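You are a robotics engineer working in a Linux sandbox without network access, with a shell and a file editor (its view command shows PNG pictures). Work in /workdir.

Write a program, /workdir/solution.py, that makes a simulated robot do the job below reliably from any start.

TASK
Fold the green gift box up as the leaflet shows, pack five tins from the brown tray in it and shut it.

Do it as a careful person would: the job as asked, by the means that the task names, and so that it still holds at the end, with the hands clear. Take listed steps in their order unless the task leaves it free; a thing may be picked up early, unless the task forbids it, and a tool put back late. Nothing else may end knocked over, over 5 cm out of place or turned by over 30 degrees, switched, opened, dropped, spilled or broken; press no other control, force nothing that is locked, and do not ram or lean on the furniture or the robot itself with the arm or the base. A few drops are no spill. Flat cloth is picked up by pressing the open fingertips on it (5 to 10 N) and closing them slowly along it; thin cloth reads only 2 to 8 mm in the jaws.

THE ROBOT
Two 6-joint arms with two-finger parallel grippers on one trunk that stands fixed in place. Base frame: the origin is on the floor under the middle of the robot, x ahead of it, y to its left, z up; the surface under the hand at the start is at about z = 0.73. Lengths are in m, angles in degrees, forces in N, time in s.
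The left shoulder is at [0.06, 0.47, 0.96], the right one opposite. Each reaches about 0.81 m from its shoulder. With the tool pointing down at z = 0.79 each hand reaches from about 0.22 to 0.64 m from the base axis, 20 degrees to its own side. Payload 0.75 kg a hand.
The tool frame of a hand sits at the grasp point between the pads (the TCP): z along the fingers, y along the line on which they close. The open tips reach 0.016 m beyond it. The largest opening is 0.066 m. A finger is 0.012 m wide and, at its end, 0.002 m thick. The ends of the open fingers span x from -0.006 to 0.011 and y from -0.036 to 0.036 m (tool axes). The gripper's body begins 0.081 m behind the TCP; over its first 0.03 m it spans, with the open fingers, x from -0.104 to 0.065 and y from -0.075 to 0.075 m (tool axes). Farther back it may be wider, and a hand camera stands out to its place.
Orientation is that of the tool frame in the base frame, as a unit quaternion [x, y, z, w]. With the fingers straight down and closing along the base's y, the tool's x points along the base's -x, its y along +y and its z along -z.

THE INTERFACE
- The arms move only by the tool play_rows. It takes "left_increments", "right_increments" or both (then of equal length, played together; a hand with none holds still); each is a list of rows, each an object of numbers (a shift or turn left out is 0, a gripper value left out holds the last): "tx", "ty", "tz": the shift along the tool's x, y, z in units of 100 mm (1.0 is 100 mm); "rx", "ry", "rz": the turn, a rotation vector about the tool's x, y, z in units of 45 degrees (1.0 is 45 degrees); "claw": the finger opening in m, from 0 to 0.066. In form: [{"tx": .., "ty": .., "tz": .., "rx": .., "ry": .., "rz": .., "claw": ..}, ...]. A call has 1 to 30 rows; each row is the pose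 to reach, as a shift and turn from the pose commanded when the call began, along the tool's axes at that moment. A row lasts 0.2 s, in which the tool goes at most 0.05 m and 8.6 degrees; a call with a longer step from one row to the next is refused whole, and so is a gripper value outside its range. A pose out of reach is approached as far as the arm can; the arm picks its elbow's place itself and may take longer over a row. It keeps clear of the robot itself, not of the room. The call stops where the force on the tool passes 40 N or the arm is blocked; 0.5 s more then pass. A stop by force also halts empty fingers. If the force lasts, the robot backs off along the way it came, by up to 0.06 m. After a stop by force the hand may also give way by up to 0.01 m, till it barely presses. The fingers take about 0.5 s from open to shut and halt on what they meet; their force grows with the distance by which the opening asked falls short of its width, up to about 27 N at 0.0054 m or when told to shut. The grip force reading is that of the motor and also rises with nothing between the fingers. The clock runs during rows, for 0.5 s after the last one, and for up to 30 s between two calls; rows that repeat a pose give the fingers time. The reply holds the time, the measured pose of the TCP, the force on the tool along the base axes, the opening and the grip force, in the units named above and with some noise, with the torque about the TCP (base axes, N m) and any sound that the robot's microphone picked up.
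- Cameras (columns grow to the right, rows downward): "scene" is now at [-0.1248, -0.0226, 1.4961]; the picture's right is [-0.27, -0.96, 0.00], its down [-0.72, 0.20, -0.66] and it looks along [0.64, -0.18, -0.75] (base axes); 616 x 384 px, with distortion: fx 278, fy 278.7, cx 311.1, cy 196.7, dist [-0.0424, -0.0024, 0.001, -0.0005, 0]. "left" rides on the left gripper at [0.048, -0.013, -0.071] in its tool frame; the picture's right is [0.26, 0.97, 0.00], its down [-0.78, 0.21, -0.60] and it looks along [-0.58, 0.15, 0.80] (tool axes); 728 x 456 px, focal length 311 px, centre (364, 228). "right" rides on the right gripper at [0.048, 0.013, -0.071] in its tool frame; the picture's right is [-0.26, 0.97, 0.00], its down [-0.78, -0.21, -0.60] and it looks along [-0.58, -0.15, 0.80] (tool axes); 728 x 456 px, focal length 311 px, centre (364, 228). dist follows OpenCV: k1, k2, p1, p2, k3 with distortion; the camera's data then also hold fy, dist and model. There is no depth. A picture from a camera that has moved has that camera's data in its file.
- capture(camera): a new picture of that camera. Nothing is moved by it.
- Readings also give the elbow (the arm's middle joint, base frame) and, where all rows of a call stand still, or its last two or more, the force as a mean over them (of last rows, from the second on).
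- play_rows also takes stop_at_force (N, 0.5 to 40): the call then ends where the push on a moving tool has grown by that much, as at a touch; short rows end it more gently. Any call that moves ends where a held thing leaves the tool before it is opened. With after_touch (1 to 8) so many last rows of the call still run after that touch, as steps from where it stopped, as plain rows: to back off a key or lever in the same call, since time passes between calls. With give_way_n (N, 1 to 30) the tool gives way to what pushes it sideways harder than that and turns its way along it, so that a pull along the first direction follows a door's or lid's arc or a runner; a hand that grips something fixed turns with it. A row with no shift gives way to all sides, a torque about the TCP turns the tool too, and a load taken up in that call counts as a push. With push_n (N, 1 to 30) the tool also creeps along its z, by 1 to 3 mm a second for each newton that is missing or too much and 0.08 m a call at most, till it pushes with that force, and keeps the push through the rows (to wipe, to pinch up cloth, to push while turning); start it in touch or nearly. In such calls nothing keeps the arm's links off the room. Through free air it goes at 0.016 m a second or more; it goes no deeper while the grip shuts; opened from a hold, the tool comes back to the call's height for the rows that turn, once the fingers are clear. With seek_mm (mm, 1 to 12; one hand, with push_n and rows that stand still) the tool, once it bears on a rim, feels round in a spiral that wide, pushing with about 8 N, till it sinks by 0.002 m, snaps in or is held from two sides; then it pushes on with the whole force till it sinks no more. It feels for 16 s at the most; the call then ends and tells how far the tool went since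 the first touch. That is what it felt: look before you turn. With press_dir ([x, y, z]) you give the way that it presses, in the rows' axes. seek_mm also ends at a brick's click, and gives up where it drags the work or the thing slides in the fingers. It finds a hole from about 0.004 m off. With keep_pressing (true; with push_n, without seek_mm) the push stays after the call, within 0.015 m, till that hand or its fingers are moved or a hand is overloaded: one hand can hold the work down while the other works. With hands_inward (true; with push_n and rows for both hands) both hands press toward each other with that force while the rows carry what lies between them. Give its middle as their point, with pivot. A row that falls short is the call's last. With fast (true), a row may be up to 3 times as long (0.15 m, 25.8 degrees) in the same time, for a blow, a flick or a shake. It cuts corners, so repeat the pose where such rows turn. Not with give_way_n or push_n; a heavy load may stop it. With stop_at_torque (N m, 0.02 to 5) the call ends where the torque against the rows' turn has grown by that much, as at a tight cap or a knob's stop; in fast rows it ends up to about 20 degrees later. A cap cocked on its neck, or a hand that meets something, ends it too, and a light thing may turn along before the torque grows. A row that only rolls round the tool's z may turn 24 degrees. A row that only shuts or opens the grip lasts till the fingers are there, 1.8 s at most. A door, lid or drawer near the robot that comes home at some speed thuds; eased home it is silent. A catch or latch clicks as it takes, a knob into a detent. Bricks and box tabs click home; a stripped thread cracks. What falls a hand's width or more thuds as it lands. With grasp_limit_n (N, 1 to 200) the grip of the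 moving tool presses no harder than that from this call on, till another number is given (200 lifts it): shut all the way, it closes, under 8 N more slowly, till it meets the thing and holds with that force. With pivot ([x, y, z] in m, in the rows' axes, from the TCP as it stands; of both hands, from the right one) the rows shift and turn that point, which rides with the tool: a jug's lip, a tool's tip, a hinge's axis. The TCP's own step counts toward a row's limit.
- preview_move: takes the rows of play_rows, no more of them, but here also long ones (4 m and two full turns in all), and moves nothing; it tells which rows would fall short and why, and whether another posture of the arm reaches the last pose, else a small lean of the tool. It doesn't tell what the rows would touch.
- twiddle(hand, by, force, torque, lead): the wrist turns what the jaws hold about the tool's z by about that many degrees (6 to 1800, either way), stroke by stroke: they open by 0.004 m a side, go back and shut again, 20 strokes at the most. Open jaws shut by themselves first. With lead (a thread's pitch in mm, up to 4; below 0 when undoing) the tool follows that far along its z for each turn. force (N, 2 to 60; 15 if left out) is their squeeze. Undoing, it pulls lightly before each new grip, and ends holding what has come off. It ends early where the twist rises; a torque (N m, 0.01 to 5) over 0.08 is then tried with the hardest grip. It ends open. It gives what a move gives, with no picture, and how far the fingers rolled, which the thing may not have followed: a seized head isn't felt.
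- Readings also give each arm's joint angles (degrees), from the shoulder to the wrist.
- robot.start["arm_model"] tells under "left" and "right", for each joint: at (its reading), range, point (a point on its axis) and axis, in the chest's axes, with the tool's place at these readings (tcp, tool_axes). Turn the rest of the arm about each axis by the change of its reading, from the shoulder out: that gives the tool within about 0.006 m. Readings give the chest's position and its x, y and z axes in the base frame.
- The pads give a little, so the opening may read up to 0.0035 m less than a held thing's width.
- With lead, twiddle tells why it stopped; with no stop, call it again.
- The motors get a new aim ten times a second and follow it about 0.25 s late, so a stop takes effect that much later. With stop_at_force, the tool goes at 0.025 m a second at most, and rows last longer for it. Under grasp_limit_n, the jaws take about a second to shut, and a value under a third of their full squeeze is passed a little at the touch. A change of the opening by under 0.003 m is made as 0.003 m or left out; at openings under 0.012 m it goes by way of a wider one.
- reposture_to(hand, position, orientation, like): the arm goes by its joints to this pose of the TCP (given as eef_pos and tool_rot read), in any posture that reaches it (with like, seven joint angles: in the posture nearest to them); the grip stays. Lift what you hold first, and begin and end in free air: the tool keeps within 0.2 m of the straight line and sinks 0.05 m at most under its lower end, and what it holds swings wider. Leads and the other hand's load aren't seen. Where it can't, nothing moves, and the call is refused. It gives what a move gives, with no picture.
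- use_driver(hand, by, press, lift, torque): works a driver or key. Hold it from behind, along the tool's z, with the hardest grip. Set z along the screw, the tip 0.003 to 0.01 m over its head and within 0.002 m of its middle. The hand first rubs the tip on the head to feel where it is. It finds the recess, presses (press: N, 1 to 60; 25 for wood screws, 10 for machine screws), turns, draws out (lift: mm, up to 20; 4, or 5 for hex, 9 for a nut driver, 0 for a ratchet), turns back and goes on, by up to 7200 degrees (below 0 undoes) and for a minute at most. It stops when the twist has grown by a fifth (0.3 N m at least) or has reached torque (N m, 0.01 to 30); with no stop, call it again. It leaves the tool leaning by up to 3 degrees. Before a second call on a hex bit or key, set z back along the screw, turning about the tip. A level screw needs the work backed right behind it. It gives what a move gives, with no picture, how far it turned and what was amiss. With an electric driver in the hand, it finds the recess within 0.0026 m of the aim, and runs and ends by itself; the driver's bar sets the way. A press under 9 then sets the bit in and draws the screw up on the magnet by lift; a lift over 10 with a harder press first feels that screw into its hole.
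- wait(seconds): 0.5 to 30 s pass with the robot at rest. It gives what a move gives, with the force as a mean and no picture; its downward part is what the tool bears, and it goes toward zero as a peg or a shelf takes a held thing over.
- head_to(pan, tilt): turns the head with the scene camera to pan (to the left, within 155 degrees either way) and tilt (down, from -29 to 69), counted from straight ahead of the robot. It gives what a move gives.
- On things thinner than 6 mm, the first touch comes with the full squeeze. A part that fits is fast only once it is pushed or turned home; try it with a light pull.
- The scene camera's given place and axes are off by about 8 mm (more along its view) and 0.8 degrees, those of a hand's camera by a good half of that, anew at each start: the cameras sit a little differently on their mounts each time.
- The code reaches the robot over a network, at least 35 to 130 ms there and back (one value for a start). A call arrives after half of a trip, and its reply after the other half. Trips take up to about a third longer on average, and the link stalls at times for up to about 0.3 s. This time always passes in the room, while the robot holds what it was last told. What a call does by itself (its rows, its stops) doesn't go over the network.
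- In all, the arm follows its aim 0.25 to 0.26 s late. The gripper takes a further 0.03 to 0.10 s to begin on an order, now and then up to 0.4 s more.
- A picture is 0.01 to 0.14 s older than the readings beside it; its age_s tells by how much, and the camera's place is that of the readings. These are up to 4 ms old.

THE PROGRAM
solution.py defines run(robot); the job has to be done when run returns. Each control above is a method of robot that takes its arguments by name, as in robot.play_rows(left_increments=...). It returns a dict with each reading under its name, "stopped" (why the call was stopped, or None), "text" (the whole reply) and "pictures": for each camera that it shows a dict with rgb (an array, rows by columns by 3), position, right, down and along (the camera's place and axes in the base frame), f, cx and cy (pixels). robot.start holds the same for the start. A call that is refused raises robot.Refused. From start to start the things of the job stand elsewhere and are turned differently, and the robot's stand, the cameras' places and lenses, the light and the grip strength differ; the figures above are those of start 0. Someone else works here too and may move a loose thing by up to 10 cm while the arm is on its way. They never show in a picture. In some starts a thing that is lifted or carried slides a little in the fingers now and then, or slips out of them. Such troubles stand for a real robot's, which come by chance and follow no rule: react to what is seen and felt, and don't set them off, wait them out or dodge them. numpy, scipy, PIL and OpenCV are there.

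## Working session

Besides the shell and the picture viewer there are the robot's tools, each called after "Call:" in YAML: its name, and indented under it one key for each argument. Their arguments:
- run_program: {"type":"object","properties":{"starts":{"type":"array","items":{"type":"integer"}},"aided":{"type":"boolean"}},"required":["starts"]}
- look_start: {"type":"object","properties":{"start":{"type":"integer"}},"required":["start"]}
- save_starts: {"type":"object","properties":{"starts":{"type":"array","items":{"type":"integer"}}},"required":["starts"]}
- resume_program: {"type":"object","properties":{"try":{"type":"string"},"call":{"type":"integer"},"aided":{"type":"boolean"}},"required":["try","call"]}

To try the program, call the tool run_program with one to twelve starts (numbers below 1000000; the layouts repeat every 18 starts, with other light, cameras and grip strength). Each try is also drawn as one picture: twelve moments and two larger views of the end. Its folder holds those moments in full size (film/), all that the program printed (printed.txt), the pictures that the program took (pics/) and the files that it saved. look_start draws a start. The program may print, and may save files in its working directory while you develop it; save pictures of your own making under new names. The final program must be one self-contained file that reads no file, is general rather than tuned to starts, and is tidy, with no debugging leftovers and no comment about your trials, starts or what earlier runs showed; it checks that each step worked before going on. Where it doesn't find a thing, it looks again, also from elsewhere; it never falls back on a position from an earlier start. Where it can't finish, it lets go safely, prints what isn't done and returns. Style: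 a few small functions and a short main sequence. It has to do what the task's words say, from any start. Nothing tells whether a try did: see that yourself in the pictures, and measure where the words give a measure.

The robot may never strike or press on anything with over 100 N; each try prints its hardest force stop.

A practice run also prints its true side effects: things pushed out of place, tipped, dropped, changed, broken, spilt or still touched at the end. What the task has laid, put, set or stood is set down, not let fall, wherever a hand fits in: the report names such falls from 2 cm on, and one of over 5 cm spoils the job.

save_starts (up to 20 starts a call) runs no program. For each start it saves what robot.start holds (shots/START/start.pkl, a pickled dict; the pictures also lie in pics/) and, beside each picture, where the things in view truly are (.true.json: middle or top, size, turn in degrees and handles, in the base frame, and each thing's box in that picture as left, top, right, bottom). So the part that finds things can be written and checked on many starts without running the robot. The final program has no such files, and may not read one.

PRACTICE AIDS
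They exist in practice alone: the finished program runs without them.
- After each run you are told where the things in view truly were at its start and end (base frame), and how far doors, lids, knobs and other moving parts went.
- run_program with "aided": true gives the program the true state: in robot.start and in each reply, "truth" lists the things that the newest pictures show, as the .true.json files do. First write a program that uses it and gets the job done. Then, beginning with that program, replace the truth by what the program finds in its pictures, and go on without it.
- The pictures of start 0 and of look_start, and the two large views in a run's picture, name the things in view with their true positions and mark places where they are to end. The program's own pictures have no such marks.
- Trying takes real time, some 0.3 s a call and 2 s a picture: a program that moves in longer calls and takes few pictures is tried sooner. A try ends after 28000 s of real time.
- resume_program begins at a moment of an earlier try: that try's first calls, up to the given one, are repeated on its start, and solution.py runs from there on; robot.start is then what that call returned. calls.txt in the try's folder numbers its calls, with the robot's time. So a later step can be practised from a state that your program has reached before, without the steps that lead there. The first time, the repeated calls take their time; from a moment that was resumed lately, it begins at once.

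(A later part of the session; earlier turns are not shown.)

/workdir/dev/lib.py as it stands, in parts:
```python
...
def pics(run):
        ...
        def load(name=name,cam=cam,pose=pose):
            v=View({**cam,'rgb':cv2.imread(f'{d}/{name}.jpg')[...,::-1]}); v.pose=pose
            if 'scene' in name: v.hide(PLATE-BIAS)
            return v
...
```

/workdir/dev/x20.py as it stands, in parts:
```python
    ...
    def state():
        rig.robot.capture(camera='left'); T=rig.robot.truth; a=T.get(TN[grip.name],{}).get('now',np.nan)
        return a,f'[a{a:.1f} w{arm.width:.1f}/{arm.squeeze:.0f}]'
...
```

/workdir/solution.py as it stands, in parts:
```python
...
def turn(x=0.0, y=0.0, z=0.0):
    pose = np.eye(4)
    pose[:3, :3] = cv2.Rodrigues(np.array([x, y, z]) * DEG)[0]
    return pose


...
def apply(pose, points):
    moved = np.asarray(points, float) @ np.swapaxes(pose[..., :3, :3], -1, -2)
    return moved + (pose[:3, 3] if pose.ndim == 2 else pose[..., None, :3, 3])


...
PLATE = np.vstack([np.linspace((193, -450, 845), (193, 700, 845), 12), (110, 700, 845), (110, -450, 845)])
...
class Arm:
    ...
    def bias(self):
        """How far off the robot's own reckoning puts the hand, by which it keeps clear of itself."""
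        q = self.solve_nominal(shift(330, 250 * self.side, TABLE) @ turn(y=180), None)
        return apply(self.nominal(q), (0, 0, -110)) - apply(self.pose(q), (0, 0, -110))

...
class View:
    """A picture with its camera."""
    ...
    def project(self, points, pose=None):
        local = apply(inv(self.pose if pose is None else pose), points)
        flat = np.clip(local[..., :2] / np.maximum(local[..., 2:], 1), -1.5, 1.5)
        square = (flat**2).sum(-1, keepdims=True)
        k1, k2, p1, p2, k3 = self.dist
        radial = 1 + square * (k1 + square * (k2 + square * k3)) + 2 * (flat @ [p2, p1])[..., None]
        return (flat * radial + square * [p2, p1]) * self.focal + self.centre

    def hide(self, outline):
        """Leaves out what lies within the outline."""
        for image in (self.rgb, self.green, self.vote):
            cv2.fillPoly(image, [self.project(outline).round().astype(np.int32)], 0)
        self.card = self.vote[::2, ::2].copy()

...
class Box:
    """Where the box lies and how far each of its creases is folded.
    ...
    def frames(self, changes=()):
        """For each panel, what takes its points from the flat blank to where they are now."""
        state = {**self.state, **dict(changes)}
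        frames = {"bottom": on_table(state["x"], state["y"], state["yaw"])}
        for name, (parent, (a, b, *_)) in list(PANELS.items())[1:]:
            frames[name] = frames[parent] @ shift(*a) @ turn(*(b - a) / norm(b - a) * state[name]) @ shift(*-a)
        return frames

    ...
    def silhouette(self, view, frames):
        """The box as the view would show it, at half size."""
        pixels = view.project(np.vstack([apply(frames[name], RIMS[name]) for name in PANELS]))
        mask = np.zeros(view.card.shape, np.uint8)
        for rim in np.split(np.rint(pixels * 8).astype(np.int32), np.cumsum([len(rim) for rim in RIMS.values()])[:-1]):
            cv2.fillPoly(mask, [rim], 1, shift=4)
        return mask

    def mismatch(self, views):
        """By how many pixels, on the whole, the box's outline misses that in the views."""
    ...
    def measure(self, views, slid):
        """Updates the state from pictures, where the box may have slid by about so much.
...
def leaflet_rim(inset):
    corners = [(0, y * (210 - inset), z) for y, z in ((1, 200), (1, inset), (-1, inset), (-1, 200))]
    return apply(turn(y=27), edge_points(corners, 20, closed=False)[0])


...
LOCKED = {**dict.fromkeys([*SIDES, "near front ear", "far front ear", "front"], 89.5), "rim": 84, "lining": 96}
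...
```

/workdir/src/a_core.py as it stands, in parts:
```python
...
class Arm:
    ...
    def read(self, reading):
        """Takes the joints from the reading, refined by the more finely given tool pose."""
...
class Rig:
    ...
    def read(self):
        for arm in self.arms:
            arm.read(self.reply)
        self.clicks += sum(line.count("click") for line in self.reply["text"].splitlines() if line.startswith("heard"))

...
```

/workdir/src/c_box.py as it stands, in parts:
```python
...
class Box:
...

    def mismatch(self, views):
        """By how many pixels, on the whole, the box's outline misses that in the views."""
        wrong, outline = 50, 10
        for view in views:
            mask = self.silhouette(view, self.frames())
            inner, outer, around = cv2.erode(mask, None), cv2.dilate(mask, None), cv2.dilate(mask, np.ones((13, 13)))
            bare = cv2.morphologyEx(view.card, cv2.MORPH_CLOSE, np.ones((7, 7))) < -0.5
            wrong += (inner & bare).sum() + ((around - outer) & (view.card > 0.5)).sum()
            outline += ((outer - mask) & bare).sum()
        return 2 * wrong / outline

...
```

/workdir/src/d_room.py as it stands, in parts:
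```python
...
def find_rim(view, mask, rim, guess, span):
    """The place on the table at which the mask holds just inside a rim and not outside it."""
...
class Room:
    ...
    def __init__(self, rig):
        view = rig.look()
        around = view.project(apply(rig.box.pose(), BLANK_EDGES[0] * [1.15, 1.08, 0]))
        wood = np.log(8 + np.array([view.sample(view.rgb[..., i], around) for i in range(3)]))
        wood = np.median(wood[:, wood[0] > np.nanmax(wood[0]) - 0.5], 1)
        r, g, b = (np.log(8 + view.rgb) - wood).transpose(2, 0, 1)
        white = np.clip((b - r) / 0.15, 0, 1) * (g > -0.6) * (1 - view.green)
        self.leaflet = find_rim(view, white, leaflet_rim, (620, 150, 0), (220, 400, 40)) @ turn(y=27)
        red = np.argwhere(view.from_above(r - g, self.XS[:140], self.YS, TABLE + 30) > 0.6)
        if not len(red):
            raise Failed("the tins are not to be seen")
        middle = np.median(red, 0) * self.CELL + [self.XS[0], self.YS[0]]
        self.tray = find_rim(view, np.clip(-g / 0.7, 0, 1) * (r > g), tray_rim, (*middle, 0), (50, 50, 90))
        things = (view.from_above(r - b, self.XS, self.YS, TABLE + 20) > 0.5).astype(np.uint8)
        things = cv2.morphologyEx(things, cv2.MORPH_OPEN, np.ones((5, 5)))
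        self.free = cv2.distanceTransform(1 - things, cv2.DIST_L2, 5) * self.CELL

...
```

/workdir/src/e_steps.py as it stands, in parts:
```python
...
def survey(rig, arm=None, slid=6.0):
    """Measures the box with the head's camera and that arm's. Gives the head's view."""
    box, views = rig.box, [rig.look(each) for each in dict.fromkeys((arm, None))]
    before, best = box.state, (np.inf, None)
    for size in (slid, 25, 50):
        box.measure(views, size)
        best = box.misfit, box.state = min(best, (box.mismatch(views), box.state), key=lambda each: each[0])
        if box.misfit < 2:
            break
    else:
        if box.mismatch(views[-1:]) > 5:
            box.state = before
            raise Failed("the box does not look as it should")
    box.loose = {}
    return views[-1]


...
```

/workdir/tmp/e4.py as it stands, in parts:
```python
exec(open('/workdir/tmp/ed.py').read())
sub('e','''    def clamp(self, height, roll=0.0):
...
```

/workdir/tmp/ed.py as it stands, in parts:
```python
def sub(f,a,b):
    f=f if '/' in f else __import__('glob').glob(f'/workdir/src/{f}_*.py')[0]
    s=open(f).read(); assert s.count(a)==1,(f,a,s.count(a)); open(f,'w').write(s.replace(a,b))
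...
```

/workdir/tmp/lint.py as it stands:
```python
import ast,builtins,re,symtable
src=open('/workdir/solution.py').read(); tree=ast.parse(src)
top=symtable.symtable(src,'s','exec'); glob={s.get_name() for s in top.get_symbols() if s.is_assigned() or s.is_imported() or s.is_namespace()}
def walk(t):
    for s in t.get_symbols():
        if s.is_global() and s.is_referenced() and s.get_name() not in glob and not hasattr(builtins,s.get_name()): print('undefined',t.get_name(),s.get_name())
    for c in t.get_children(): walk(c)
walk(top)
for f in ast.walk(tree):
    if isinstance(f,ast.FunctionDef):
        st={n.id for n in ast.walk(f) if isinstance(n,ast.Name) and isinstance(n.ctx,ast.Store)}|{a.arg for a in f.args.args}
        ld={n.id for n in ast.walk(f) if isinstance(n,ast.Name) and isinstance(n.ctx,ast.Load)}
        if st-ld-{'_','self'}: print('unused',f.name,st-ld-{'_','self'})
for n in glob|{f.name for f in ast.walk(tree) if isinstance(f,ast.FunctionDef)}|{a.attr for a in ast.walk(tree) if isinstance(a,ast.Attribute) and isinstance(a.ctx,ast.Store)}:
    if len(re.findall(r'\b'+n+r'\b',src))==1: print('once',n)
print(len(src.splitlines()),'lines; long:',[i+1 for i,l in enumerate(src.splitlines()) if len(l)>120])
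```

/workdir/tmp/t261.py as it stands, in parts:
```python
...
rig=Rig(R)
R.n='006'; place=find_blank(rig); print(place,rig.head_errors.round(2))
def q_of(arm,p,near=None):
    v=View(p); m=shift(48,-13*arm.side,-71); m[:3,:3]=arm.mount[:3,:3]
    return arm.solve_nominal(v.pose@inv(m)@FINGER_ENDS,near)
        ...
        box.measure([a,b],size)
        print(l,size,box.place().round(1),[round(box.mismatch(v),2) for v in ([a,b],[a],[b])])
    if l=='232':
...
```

View /workdir/tmp/a.jpg

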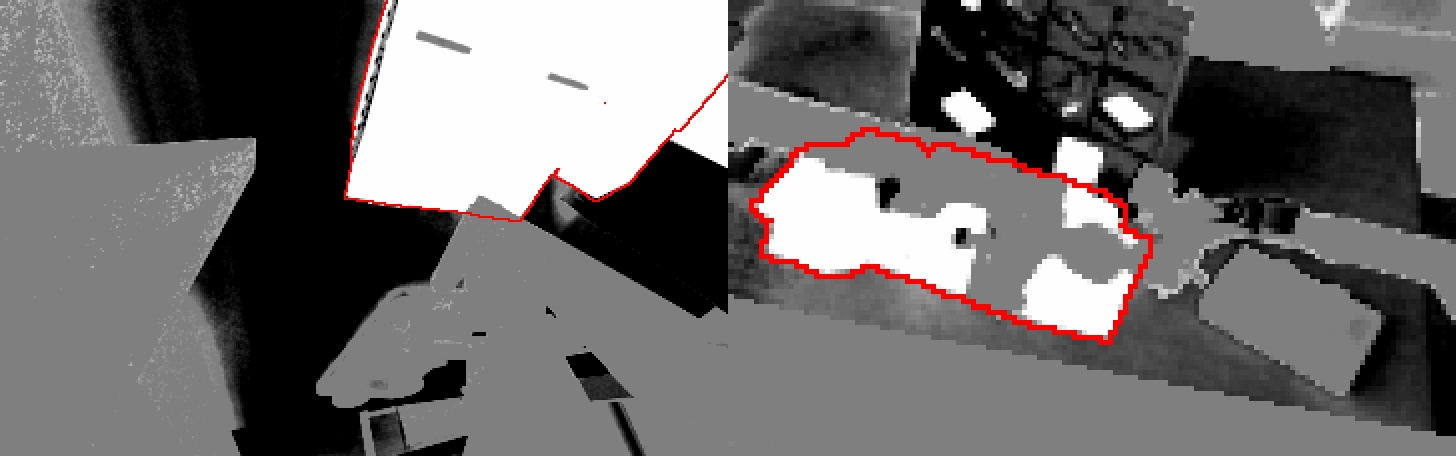

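```bash
cd /workdir && cat src/f_lid.py; cat dev/harness.py dev/all.py mk.py
```

```text
# ---------------------------------------------------------------- back wall and lid

BOTTOM_HOLDS = hold_ways((u, -33, -90 * way + aside, lean * way) for aside in (0, -20, 20) for u in (-35, 0)
                         for way, lean in ((1, 18), (-1, 18), (1, 8), (-1, 8)))
RIM_HOLDS = hold_ways(((u, -87, -90 * way + aside, lean * way, 50) for aside in (0, -15, 15) for lean in (35, 42)
                       for u in (-35, 35, 0) for way in (1, -1)), (0, -10, 90))
LID_HOLDS = hold_ways((0, -50, yaw, lean, 50) for lean in (0, 20, -20) for yaw in range(0, 360, 45))
# The hand that pushes the lid over starts so many degrees behind it.
RUN_UP = 7


def back_ways(box):
    wings = [Grip(box, name, lean * far, yaw, along * far) for name, far in (("far wing", 1), ("near wing", -1))
             for lean in (42, 32) for along in (0, 22) for yaw in (90, -90)]
    return {grip: [grip.lookout(), *(grip.fork(90, 0, 18, 2, back=back) for back in (box.state["back"], 30, 60, 86))]
            for grip in wings}


def raise_back(rig):
    """Lifts the lid by a wing, so that the back wall comes up, while the other hand holds the bottom down."""
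    arm = rig.left
    for _ in range(4):
        if rig.box.slope("lid") > 20:
            return
        hold_for(rig, rig.right, BOTTOM_HOLDS, 18, back_ways(rig.box))
        grip = approach(rig, arm, back_ways(rig.box))
        rig.box.loose = {grip.name: (50, 116)}
        take(rig, arm, grip)
        if arm.holds():
            rig.box.loose = {"back": (0, 60)}
            rising = np.linspace(rig.box.state["back"], 86, 8)[1:]
            follow(rig, arm, [grip.fork(90, 0, 18, 2, back=back) for back in rising])
            rig.wait(25)
            lead(rig, arm, *[grip.fork(90, 0, 18, 2, back=back) for back in (75, 63, 52)], free=False)
            rig.box.state["back"] = 40
        release(rig, arm, 30)
        rig.move(arm, shift(z=50) @ arm.pose(), claw=66, pace=25)
        let_go(rig, rig.right, 120)
        survey(rig, rig.right)
    raise Failed("the back wall does not come up")


def behind_lid(box, slope, u, yaw, lean):
    """Shut fingers behind the lid's far end: against its corner while it leans back, later with their tips on it."""
    def outside(along):
        back = min(slope - box.state["lid"], 90)
        return apply(box.frame("lid", {"back": back, "lid": slope - back}), (u, 141.5 + along, 0))

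    tilt, face = abs(lean) * DEG, (90 - abs(lean) + (11 if lean > 0 else 20)) * DEG
    touch = outside(174) - 24 * np.array([0, np.cos(face), np.sin(face)]) if slope * DEG < face else outside(150)
    middle = touch + 5 * np.array([0, np.cos(tilt), -np.sin(tilt)]) * np.clip((180 - abs(lean) - slope) / 20, -1, 1)
    return shift(*middle) @ turn(z=yaw) @ turn(y=180 + lean)


def lid_ways(box):
    slope = box.slope("lid") - RUN_UP
    return {way: [shift(0, 25, 60) @ behind_lid(box, slope, *way),
                  *(behind_lid(box, each, *way) for each in np.linspace(slope, 180, 7))]
            for way in ((u, 90 * way, lean * way) for lean in (22, 32, 12) for u in (30, -30, 55) for way in (1, -1))}


def hold_rim(rig):
    """Holds the front wall down, after a look from there at how far the lid is open."""
    box = rig.box
    if box.slope("lid") < 70 and make_room(rig, (rig.right, RIM_HOLDS), (rig.left, lid_ways(box))):
        park(rig, rig.left)
    box.loose = {name: (0, 90) for name in CREASES["lid"] if box.state[name]}
    return hold_down(rig, rig.right, sparing(rig, rig.right, RIM_HOLDS, lid_ways(box)), 14)


def lower_lid(rig):
    """One hand pushes the lid over. The other holds the front wall down and then tucks the flap in."""
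    left, right = rig.arms
    held = hold_rim(rig)
    way = reach_for(rig, left, lid_ways(rig.box), claw=10)
    slope, frame = rig.box.slope("lid") - RUN_UP, rig.box.pose()

    def push(*slopes):
        """Tells whether the lid went along."""
        with attempt():
            rig.move(left, *[frame @ behind_lid(rig.box, each, *way) for each in slopes], free=False)
        tell(rig, left, 'l')
        tell(rig, right, 'lid')
        return left.pose()[2, 3] < (frame @ behind_lid(rig.box, slopes[-1], *way))[2, 3] + 8

    lead(rig, left, shift(0, 25) @ behind_lid(rig.box, slope, *way), claw=10, pace=15)
    push(*np.linspace(slope, 149, 12))
    for depth in (9, 12, 15, 12):
        lead(rig, right, shift(0, -3, 10) @ held, shift(0, -32, 14) @ held, free=False)
        push(156, 162)
        rig.box.state.update(back=90, lid=71)
        rig.box.loose = {"lid": (60, 78)}
        with attempt():
            survey(rig, right)
        follow(rig, right, [shift(0, depth, 16) @ held] * 3)
        if push(167, 171, 173):
            break
        push(156)
    else:
        raise Failed("the flap does not go in")
    lead(rig, right, shift(0, -20, 22) @ held, shift(0, -40, 100) @ held, free=False, pace=15)
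    push(176)
    bear_on(rig, left, inv(rig.box.pose()) @ frame @ behind_lid(rig.box, 180, *way), 16)
    tell(rig, left, 'lid')


def lid_is_shut(rig):
    """Measures the lid from above and from the front."""
    box = rig.box
    box.state.update(back=88, lid=92)
    box.loose, box.locked = {}, {*LOCKED, "back"}
    with attempt():
        survey(rig, slid=10)
        box.loose = {"lid": (60, 96)}
        approach(rig, rig.right, RIM_HOLDS)
    if box.misfit > 5 or box.state["lid"] < 70:
        box.loose = {"back": (10, 90), "lid": (0, 96)}
        survey(rig, rig.right, 10)
    park(rig, rig.right)
    return box.slope("lid") > 177


def shut_lid(rig):
    """Lowers the lid and keeps it pressed down for a while. Then it has to stay shut by itself."""
    with attempt():
        if rig.box.slope("lid") < 169:
            lower_lid(rig)
        else:
            hold_down(rig, rig.left, LID_HOLDS, 16)
        rig.wait(25)
        let_go(rig, rig.left)
    stand_back(rig)
    rig.wait(20)
    if not lid_is_shut(rig):
        raise Failed("the lid does not stay shut")


import pickle as _pk, base64 as _b64, traceback as _tb
np.set_printoptions(suppress=True,linewidth=200,precision=1)
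class Spy:
    def __init__(s,r): s.r=r; s.n=0; s.start=r.start; s.Refused=r.Refused; s.truth={}; s.both={}; s.pics=[]; s.tag=''; s.trace=[]
    def __getattr__(s,k):
        f=getattr(s.r,k)
        def g(**kw):
            r=f(**kw); s.n+=1
            if 'time' in r: s.t=r['time']
            if s.n-G.get('since',0)>G.get('budget',380): raise RuntimeError('step too long')
            for line in r['text'].split('\n'):
                if any(w in line.lower() for w in('sound','heard','click','thud','short')): print('   !!',s.n,line[:200])
                if 'out of reach' in line and G.get('strict',0): raise RuntimeError(line)
            if k=='capture':
                s.truth={t['name'].replace('green gift box','').strip() or 'box':t for t in r.get('truth') or []}
                s.both.update(s.truth); c=kw['camera']; p=r['pictures'][c]; name=f'v{s.n:04d}_{c}_{s.tag}'
                cv2.imwrite(name+'.jpg',np.asarray(p['rgb'])[...,::-1],[1,95])
                rig=G.get('rig'); arm={'left':rig.left,'right':rig.right}.get(c)
                v=View({**p,'rgb':np.zeros((4,4,3))})
                s.pics.append((name,{a:b for a,b in p.items() if a!='rgb'},arm.pose()@arm.camera_mount() if arm else v.pose@nudge(rig.head_errors),r.get('truth'),[(a.pose(),a.width) for a in rig.arms],dict(rig.box.state) if rig.box else None,G.pop('ask',None)))
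            return r
        return g
G={}
def mark(name,**extra):
    rig=G['rig']; G.update(extra,since=rig.robot.n)
    st=dict(arms=[a.__dict__ for a in rig.arms],rig={k:_enc(v) for k,v in rig.__dict__.items() if k not in('robot','left','right','arms','reply')},G={k:(('obj',type(v).__name__,{a:b for a,b in v.__dict__.items() if b is not rig}) if type(v).__name__ in('Box','Room') else v) for k,v in G.items() if k!='rig'},n=rig.robot.n)
    _pk.dump(st,open(f'state_{name}.pkl','wb')); print('MARK',name,'call',rig.robot.n,'t',getattr(rig.robot,'t',0))
def snap(tag,*cams):
    rig=G['rig']; rig.robot.tag=tag; T={}
    for c in cams or ('scene',): rig.robot.capture(camera=c); T.update(rig.robot.truth)
    rig.robot.tag=''
    ab=lambda k:''.join(w[0] for w in k.split()).upper()
    print(rig.robot.n,tag,T.get('box',{}).get('centre'),T.get('box',{}).get('yaw'),T.get('box',{}).get('tilt'),' '.join(f"{ab(k)}={t['now']:.0f}" for k,t in sorted(T.items()) if abs(t.get('now',0))>0.5))
    return T
def where(arm,B,tag=''):
    p=inv(B)@arm.pose(); e=between(arm.nominal(arm.q),arm.aim)
    print('   ',tag,arm.name,p[:3,3],'z',np.round(p[:3,2]*100),'w',round(arm.width,1),'F',G['rig'].reply[arm.name+'_contact_force'],'grip',G['rig'].reply[arm.name+'_finger_force'],'q',(arm.q/DEG).round().astype(int)[3:],'dq',(arm.q-arm.goal)/DEG)
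_play=Rig.play
def _traced(self,arm,path,claws=None,free=True,**o):
    try: _play(self,arm,path,claws,free,**o)
    finally:
        r=self.reply; self.robot.trace.append(dict(n=self.robot.n,arm=arm.name,q=arm.q,aimq=arm.solve_nominal(arm.aim,arm.q),goal=arm.goal,way=arm.way,free=free,F=r[arm.name+'_contact_force'],T=r[arm.name+'_torque'],stopped=r['stopped'],pose=arm.pose(),w=arm.width))
Rig.play=_traced
def run(robot):
    spy=Spy(robot); rig=G['rig']=Rig(spy)
    if STATE:
        st=_pk.loads(_b64.b64decode(STATE))
        for a,d in zip(rig.arms,st['arms']): a.__dict__.update(d)
        rig.__dict__.update({k:_dec(v) for k,v in st['rig'].items()}); spy.n=st['n']; rig.reply=robot.start
        for k,v in st['G'].items():
            if isinstance(v,tuple) and len(v)==3 and isinstance(v[0],str) and v[0]=='obj':
                o=object.__new__(globals()[v[1]]); o.__dict__.update(v[2]); v=o
            G[k]=v
    try: experiment(rig)
    except Exception: print('EXC',' > '.join(f'{f.name}:{f.lineno}' for f in _tb.extract_tb(__import__('sys').exc_info()[2])),_tb.format_exc().strip().split('\n')[-1])
    _pk.dump(spy.pics,open('pics.pkl','wb'))
    _pk.dump(spy.trace,open('trace.pkl','wb'))
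    print(' '*2500+'.')
TN={'front':'front wall','rim':'wall top','lining':'inner wall','back':'back wall','lid':'lid','flap':'lid flap'}
for _a,_b in(('near','left'),('far','right')):
    for _n in('side','front ear','back ear'): TN[f'{_a} {_n}']=f'{_b} {_n}'
    TN[f'{_a} wing']=f'{_b} lid wing'
def report(box,n=None,T=None):
    T=G['rig'].robot.truth if T is None else T
    print('      est',np.array([box.state[k] for k in('x','y','yaw')]),' '.join(f"{k}={box.state[k]:.0f}/{T.get(TN[k],{}).get('now',np.nan):.0f}"+(f'({n[k]})' if n else '') for k in TN if abs(box.state[k])>0.5 or abs(T.get(TN[k],{}).get('now',0))>1),sum(n.values()) if n else '')
def see(tag,box,loose=(),cams=('right',),slid=4):
    rig=G['rig']; rig.robot.tag=tag; T={}; V=[]
    for c in cams: V.append(rig.look({'left':rig.left,'right':rig.right}.get(c))); T.update(rig.robot.truth)
    rig.robot.tag=''; n=box.measure(V,loose,slid); print(rig.robot.n,tag,end=''); report(box,n,T); return T


def _enc(v): return ('obj',type(v).__name__,v.__dict__) if type(v).__name__ in('Box','Room') else v
def _dec(v):
    if isinstance(v,tuple) and len(v)==3 and isinstance(v[0],str) and v[0]=='obj':
        o=object.__new__(globals()[v[1]]); o.__dict__.update(v[2]); return o
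    return v
def tell(rig,arm,tag,grip=None):
    P=inv(rig.box.pose()@(grip.crease@shift(z=-1.5) if grip else np.eye(4)))@arm.pose(); tips=apply(P,[(0,arm.width/2,0),(0,-arm.width/2,0)])
    tips=tips[np.argsort(tips[:,0])][:,::2] if grip else tips
    ang=''
    if not grip: tips=np.r_[tips[np.argmax(tips[:,1])],(inv(rig.box.pose())[:3,:3]@between(arm.pose(arm.goal),arm.pose())[:3])].round().astype(int)
    if tag in G.get('snaps',()):
        rig.robot.tag=tag; rig.robot.capture(camera=arm.name); rig.robot.tag=''; T=rig.robot.truth
        ang=' '.join(f"{''.join(w[0] for w in k.split()) if ' ' in k else k}={T[TN[k]]['now']:.0f}" for k in TN if TN[k] in T and abs(T[TN[k]]['now']-rig.box.state[k])>3)
    if tag[:4]=='bear' and not G.get('verbose'): return
    if tag[:2]=='f[' and not G.get('verbose'): return
    if tag=='curl' and not ang: return
    if tag=='curl': print('            ',ang); return
    print(f".  {rig.robot.n} {tag:6}",np.round(tips,1).tolist(),'w',round(arm.width,1),'g',rig.reply[arm.name+'_finger_force'],'F',np.round(rig.reply[arm.name+'_contact_force']).astype(int),ang)
_survey=survey
def survey(rig,arm=None,slid=6.0):
    loose=dict(rig.box.loose); G['ask']=(loose,slid); rig.robot.tag='s'; rig.robot.both={}; r=_survey(rig,arm,slid); rig.robot.tag=''; T=rig.robot.both; box=rig.box
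    b=T.get('box'); e=b and box.place()-[b['centre'][0]*1000,b['centre'][1]*1000,b['yaw']]
    if b: e=e-G.setdefault('off',e)
    ang=' '.join(f"{k}={box.state[k]:.0f}/{T.get(TN[k],{}).get('now',np.nan):.0f}" for k in TN if k in loose or k not in box.locked and abs(box.state[k]-T.get(TN[k],{}).get('now',box.state[k]))>5)
    odd=box.misfit>1.5 or (b and abs(e).max()>2.5)
    print(('' if ang or odd else '.')+f' {rig.robot.n} see',box.place().round(),*(('err',e,'mis',round(box.misfit,1)) if odd else ()),ang)
    return r
_choose=choose
def choose(rig,arm,ways):
    way,q=_choose(rig,arm,ways); print('. choose',arm.name,list(ways).index(way),way if isinstance(way,tuple) else '','room',leeway(rig,arm,rig.box.pose()@np.array(ways[way]))[0].max().round(),(q/DEG).round()[3:]); return way,q
_slide=slide_box
def slide_box(rig,place):
    print('SLIDE',rig.box.place(),'->',place); return _slide(rig,place)
import contextlib as _cl
@_cl.contextmanager
def attempt():
    try: yield
    except Failed as e: print('ATTEMPT FAILED',G['rig'].robot.n,e)
_stand=stand_back
def stand_back(rig):
    snap('back','left','right','scene'); _stand(rig)
def experiment(rig):
    G['snaps']=('curl',)
    for i,(step,name) in enumerate(STEPS):
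        if i<G.get('next',0): continue
        if not carry_out(rig,step): print('NOT DONE',name); break
        mark(step.__name__.split('_')[1],next=i+1)
        if i==LAST: break
    snap('end')
LAST=9
import sys,glob,base64,pickle,re
src='\n\n\n'.join(open(f).read().strip('\n') for f in sorted(glob.glob('/workdir/src/*.py')))+'\n'
src=re.sub(r'\n{4,}','\n\n\n',src)
if len(sys.argv)>1:
    st=''
    if len(sys.argv)>2:
        d=glob.glob(f'/workdir/runs/{int(sys.argv[2].split("_")[0]):03d}_'+('start'+sys.argv[2].split('_')[1] if '_' in sys.argv[2] else '*'))[0]; b=open(f'{d}/state_{sys.argv[3]}.pkl','rb').read(); st=base64.b64encode(b).decode(); print('resume',d.split('/')[-1],pickle.loads(b)['n'])
    src+=f'STATE={st!r}\n'+open('/workdir/dev/harness.py').read()+open(f'/workdir/dev/{sys.argv[1]}.py').read()
else:
    src=re.sub(r"^ *(tell\(|print\('\.).*\n",'',src,flags=re.M)
open('/workdir/solution.py','w').write(src.rstrip()+'\n'); compile(src,'solution.py','exec')
```

```bash
cd /workdir && ls -d runs/07[0-7]* | tr '\n' ' '; cat > tmp/mis.py <<'EOF'
import json,sys,cv2,numpy as np,pickle,glob
sys.path.insert(0,'/workdir')
from solution import *
def new(self,views,leaf):
    wrong, outline = 50, 10
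    for view in views:
        mask = self.silhouette(view, self.frames())
        inner, outer, around = cv2.erode(mask, None), cv2.dilate(mask, None), cv2.dilate(mask, np.ones((13, 13)))
        around = cv2.fillPoly(around - outer, [(view.project(leaf) / 2).round().astype(np.int32)], 0)
        bare = cv2.morphologyEx(view.card, cv2.MORPH_CLOSE, np.ones((7, 7))) < -0.5
        border = (view.card < 0) & (cv2.dilate(view.card, np.ones((5, 5))) > 0.5)
        wrong += (inner & bare).sum() + (around & (view.card > 0.5)).sum()
        outline += ((outer - mask) & (bare | border)).sum()
    return 2 * wrong / outline
rng=np.random.default_rng(0); out=[]
runs=sorted(glob.glob('/workdir/runs/07[2-7]_*'))[int(sys.argv[1])::2]
for d in runs:
    try:
        P=pickle.load(open(d+'/pics.pkl','rb')); st=pickle.load(open(sorted(glob.glob(d+'/state_*.pkl'))[0],'rb'))
    except Exception: continue
    leaf=apply(st['rig']['room'][2]['leaflet']@turn(y=-27),leaflet_rim(0))
    def V(e):
        v=View({**e[1],'rgb':cv2.imread(f'{d}/{e[0]}.jpg')[...,::-1]}); v.pose=e[2]; return v
    arm=object.__new__(Arm); arm.__dict__.update(st['arms'][0])
    for i,e in enumerate(P[:-1]):
        if e[6] is None or rng.random()>0.3: continue
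        views=[V(e)] if 'scene' in e[0] else [V(e),V(P[i+1])]
        views[-1].hide(PLATE-arm.bias())
        box=Box((0,0,0)); box.state=dict(e[5]); box.loose=e[6][0]
        if box.state['front']>85: box.locked=set(LOCKED)
        box.measure(views,e[6][1]); s=dict(box.state); row=[]
        for off in (0,8,20,40):
            a=rng.random()*6.28; box.state={**s,'x':s['x']+off*np.cos(a),'y':s['y']+off*np.sin(a)}
            row.append([box.mismatch(views),box.mismatch(views[-1:]),new(box,views,leaf),new(box,views[-1:],leaf),new(box,views[:1],leaf)])
        out.append((d[-12:],e[0],len(views),np.array(row)))
pickle.dump(out,open(f'/workdir/tmp/mis{sys.argv[1]}.pkl','wb'))
EOF
(OMP_NUM_THREADS=1 timeout 550 python3 tmp/mis.py 0 & OMP_NUM_THREADS=1 timeout 550 python3 tmp/mis.py 1; wait)
cat > tmp/mis2.py <<'EOF'
import pickle,numpy as np
np.set_printoptions(precision=1,suppress=True,linewidth=200)
o=pickle.load(open('/workdir/tmp/mis0.pkl','rb'))+pickle.load(open('/workdir/tmp/mis1.pkl','rb'))
for n in (1,2):
    A=np.array([r[3] for r in o if r[2]==n]); print('views',n,len(A))
    for k,off in enumerate((0,8,20,40)):
        print(off,*[f'{nm}{np.percentile(A[:,k,j],[50,95,100] if off==0 else [2,10,50])}' for j,nm in enumerate(('old','oldH','new','newH','newA'))],
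          'rej old',((A[:,k,0]>=2)&(A[:,k,1]>5)).mean().round(3),'new',((A[:,k,2]>=2)&(A[:,k,3]>5)).mean().round(3))
for r in sorted(o,key=lambda r:-r[3][0,3])[:6]+sorted(o,key=lambda r:-r[3][0,2])[:6]: print(r[:3],r[3][0])
EOF
python3 tmp/mis2.py
```

```text
runs/070_start2 runs/071_start102 runs/071_start104 runs/071_start105 runs/071_start106 runs/071_start107 runs/071_start110 runs/071_start111 runs/071_start113 runs/071_start114 runs/071_start115 runs/071_start116 runs/071_start117 runs/072_start126 runs/072_start127 runs/072_start130 runs/072_start131 runs/072_start133 runs/072_start135 runs/072_start136 runs/072_start137 runs/072_start139 runs/072_start141 runs/072_start142 runs/072_start143 runs/073_start131 runs/074_start131 runs/075_start180 runs/075_start181 runs/075_start182 runs/075_start183 runs/075_start184 runs/075_start185 runs/075_start186 runs/075_start187 runs/075_start188 runs/075_start189 runs/075_start192 runs/075_start194 runs/076_start182 runs/076_start188 runs/076_start189 runs/076_start203 runs/076_start205 runs/076_start207 runs/076_start225 runs/076_start243 runs/077_start189 runs/077_start203 runs/077_start205 runs/077_start210 runs/077_start214 runs/077_start217 views 1 153
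0 old[0.8 2.2 7.4] oldH[0.8 2.2 7.4] new[0.5 0.7 5.7] newH[0.5 0.7 5.7] newA[0.5 0.7 5.7] rej old 0.026 new 0.013
8 old[0.5 0.6 1. ] oldH[0.5 0.6 1. ] new[0.4 0.5 0.6] newH[0.4 0.5 0.6] newA[0.4 0.5 0.6] rej old 0.033 new 0.013
20 old[1.2 1.8 2.9] oldH[1.2 1.8 2.9] new[1.  1.3 2.2] newH[1.  1.3 2.2] newA[1.  1.3 2.2] rej old 0.092 new 0.033
40 old[3.2 4.6 7.6] oldH[3.2 4.6 7.6] new[2.5 3.7 6.8] newH[2.5 3.7 6.8] newA[2.5 3.7 6.8] rej old 0.837 new 0.719
views 2 503
0 old[ 0.4  2.8 14.8] oldH[0.8 2.1 4.7] new[0.2 0.7 9.2] newH[0.5 0.8 4.3] newA[ 0.3  1.6 21.1] rej old 0.0 new 0.0
8 old[0.8 1.5 5. ] oldH[0.5 0.7 1.1] new[0.5 1.2 3.7] newH[0.4 0.5 0.6] newA[0.7 1.9 6.2] rej old 0.008 new 0.0
20 old[ 3.4  6.1 15.2] oldH[1.3 1.8 2.9] new[ 2.8  5.  13.5] newH[0.9 1.3 2.2] newA[ 4.   7.4 19.7] rej old 0.091 new 0.02
40 old[ 8.5 14.5 26.2] oldH[3.1 4.5 7.5] new[ 7.3 13.3 24.4] newH[2.6 3.8 6.5] newA[ 9.7 18.7 33. ] rej old 0.851 new 0.742
('074_start131', 'v0688_scene_s', 1) [7.4 7.4 5.7 5.7 5.7]
('073_start131', 'v0700_scene_s', 1) [6.9 6.9 5.5 5.5 5.5]
('073_start131', 'v0880_scene_s', 1) [5.9 5.9 4.9 4.9 4.9]
('073_start131', 'v0794_scene_s', 1) [5.1 5.1 4.4 4.4 4.4]
('073_start131', 'v0796_right_s', 2) [10.   4.7  9.2  4.3 13.4]
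('073_start131', 'v0847_scene_s', 1) [4.2 4.2 4.  4.  4. ]
('073_start131', 'v0796_right_s', 2) [10.   4.7  9.2  4.3 13.4]
('076_start205', 'v0711_right_s', 2) [12.4  3.7  8.9  1.8 13.7]
('076_start225', 'v0775_right_s', 2) [14.8  3.3  6.4  1.  21.1]
('076_start188', 'v0700_right_s', 2) [9.3 1.6 5.9 0.5 8.8]
('074_start131', 'v0688_scene_s', 1) [7.4 7.4 5.7 5.7 5.7]
('073_start131', 'v0700_scene_s', 1) [6.9 6.9 5.5 5.5 5.5]
```

```bash
cd /workdir && grep -nE '^.? ?(70[0-9]|71[0-9]) ' runs/076_start205/printed.txt | cut -c1-170; grep -nE '^.? ?(77[0-9]) ' runs/076_start225/printed.txt | cut -c1-170;  grep -nE '^.? ?(70[0-9]) ' runs/076_start188/printed.txt | cut -c1-170; cat tmp/ed.py
cat > tmp/ov.py <<'EOF'
import json,sys,cv2,numpy as np,pickle,glob
sys.path.insert(0,'/workdir')
from solution import *
ims=[]
for d,n in (('076_start205','v0711'),('076_start225','v0775'),('076_start188','v0700')):
    d='/workdir/runs/'+d; P=pickle.load(open(d+'/pics.pkl','rb'))
    i=[e[0][:5] for e in P].index(n); e=P[i]
    im=cv2.imread(f'{d}/{e[0]}.jpg'); v=View({**e[1],'rgb':im[...,::-1]}); v.pose=e[2]
    box=Box((0,0,0)); box.state=dict(P[i+2][5])
    m=cv2.resize(box.silhouette(v,box.frames()),(728,456)); im[(cv2.dilate(m,None)-m)>0]=(0,0,255)
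    c=cv2.resize(np.dstack([((v.card+1)*127).astype(np.uint8)]*3),(728,456)); c[(cv2.dilate(m,None)-m)>0]=(0,0,255)
    ims.append(np.vstack([im[::-1,::-1],c[::-1,::-1]]))
cv2.imwrite('/workdir/tmp/a.jpg',cv2.resize(np.hstack(ims),None,fx=.65,fy=.65,interpolation=cv2.INTER_AREA))
EOF
python3 tmp/ov.py
```

```text
275: 701 see [317. 144.  -8.] err [ 0.1  1.  -0. ] mis 1.6 back=33/33
281: 712 see [313. 142.  -5.] err [-3.8 -0.9  2.9] mis 8.9 lid=68/71
313: 776 see [343. 141. -10.] err [-0.9  2.9  1.8] mis 2.2 lid=64/72
282: 701 see [334.  58. -17.] err [ 0.1  1.3 -0.1] mis 9.1 back=34/34
def sub(f,a,b):
    f=f if '/' in f else __import__('glob').glob(f'/workdir/src/{f}_*.py')[0]
    s=open(f).read(); assert s.count(a)==1,(f,a,s.count(a)); open(f,'w').write(s.replace(a,b))
def fn(name,new):
    "replace a top-level function"
    import glob,re
    for f in glob.glob('/workdir/src/*.py'):
        s=open(f).read(); m=re.search(r'^def '+name+r'\(.*?(?=\n\n\n|\n*\Z)',s,re.S|re.M)
        if m: open(f,'w').write(s[:m.start()]+new.strip('\n')+s[m.end():]); return
    raise KeyError(name)
```

View /workdir/tmp/a.jpg

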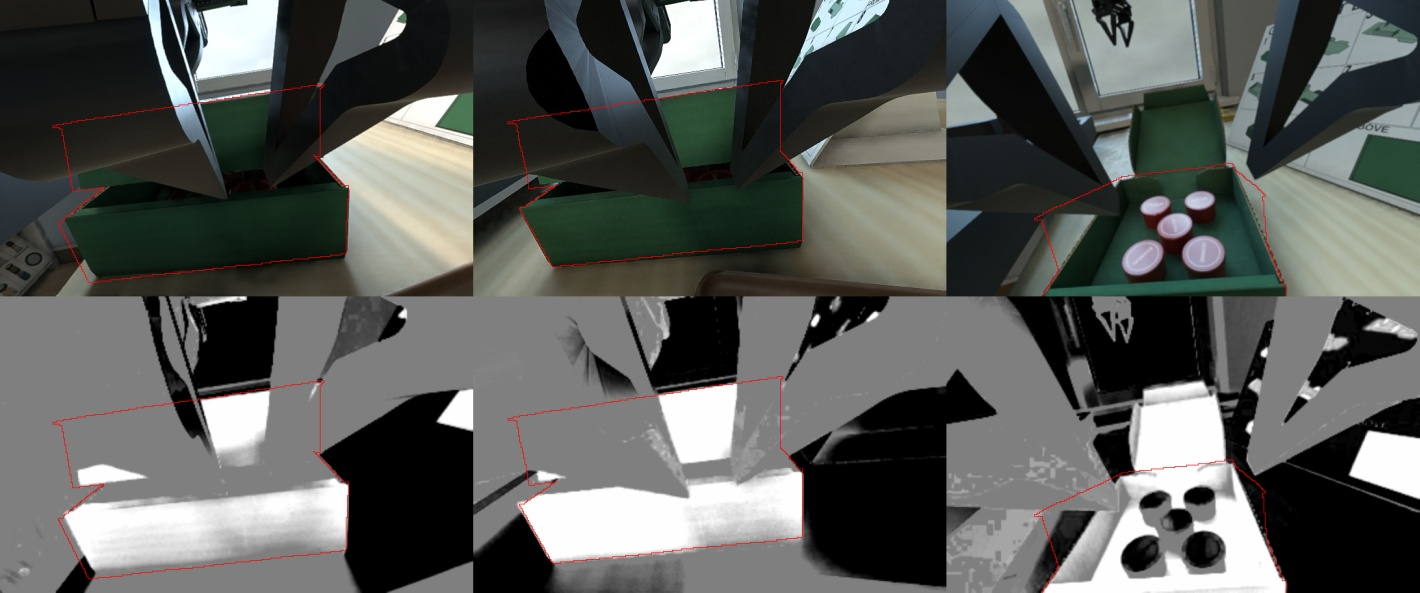

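```bash
cd /workdir && grep -n "mismatch\|misfit" src/*.py && python3 - <<'EOF'
exec(open('/workdir/tmp/ed.py').read())
sub('c','''    def mismatch(self, views):
        """By how many pixels, on the whole, the box's outline misses that in the views."""
''','''    def mismatch(self, views, printed):
        """By how many pixels, on the whole, the box's outline misses that in the views.

        Green within the outline printed is not taken for card.
        """
''')
sub('c','''            bare = cv2.morphologyEx(view.card, cv2.MORPH_CLOSE, np.ones((7, 7))) < -0.5
            wrong += (inner & bare).sum() + ((around - outer) & (view.card > 0.5)).sum()
            outline += ((outer - mask) & bare).sum()
''','''            around = cv2.fillPoly(around - outer, [(view.project(printed) / 2).round().astype(np.int32)], 0)
            bare = cv2.morphologyEx(view.card, cv2.MORPH_CLOSE, np.ones((7, 7))) < -0.5
            border = (view.card < 0) & (cv2.dilate(view.card, np.ones((5, 5))) > 0.5)
            wrong += (inner & bare).sum() + (around & (view.card > 0.5)).sum()
            outline += ((outer - mask) & (bare | border)).sum()
''')
sub('d','''        self.leaflet = find_rim(view, white, leaflet_rim, (620, 150, 0), (220, 400, 40)) @ turn(y=27)
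''','''        foot = find_rim(view, white, leaflet_rim, (620, 150, 0), (220, 400, 40))
        self.leaflet, self.printed = foot @ turn(y=27), apply(foot, leaflet_rim(0))
''')
sub('e','''(box.mismatch(views), box.state), key=lambda each: each[0])
        if box.misfit < 2:''','''(box.mismatch(views, printed), box.state), key=lambda each: each[0])
        if box.misfit < 1.6:''')
sub('e','''    before, best = box.state, (np.inf, None)
''','''    before, best, printed = box.state, (np.inf, None), rig.room.printed
''')
sub('e','box.mismatch(views[-1:]) > 5','box.mismatch(views[-1:], printed) > 4.2')
sub('f','box.misfit > 5','box.misfit > 4')
EOF
python3 mk.py && python3 tmp/lint.py
sed -i "s/box.mismatch(v)/box.mismatch(v,rig.room.printed)/; s/^def q_of/R.n='078'; rig.box=Box(place); rig.room=Room(rig)\ndef q_of/" tmp/t261.py && python3 tmp/t261.py | grep -E '^[0-9]+ 6 '
```

```text
src/c_box.py:56:        self.misfit = 0.0
src/c_box.py:135:    def mismatch(self, views):
src/e_steps.py:116:        best = box.misfit, box.state = min(best, (box.mismatch(views), box.state), key=lambda each: each[0])
src/e_steps.py:117:        if box.misfit < 2:
src/e_steps.py:120:        if box.mismatch(views[-1:]) > 5:
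src/f_lid.py:117:    if box.misfit > 5 or box.state["lid"] < 70:
once run
1905 lines; long: []
216 6 [402.6 292.4 -13.9] [np.float64(0.18), np.float64(0.26), np.float64(0.56)]
223 6 [414.7 298.4  -9.4] [np.float64(0.19), np.float64(0.25), np.float64(0.62)]
232 6 [415.  299.4  -9.3] [np.float64(0.32), np.float64(0.43), np.float64(0.92)]
248 6 [415.3 299.5  -9.3] [np.float64(0.33), np.float64(0.45), np.float64(0.88)]
264 6 [415.  298.9  -9.3] [np.float64(0.33), np.float64(0.42), np.float64(0.91)]
280 6 [415.3 300.   -9.3] [np.float64(0.35), np.float64(0.43), np.float64(0.95)]
```

```bash
cd /workdir && python3 - <<'EOF'
exec(open('/workdir/tmp/ed.py').read())
sub('c',"Green within the outline printed is not taken for card.","Green within printed, the leaflet's outline, is not taken for card.")
EOF
python3 mk.py && python3 tmp/lint.py && cp solution.py old/final_079.py && cp -r src old/src15
```

```text
once run
1905 lines; long: []
```

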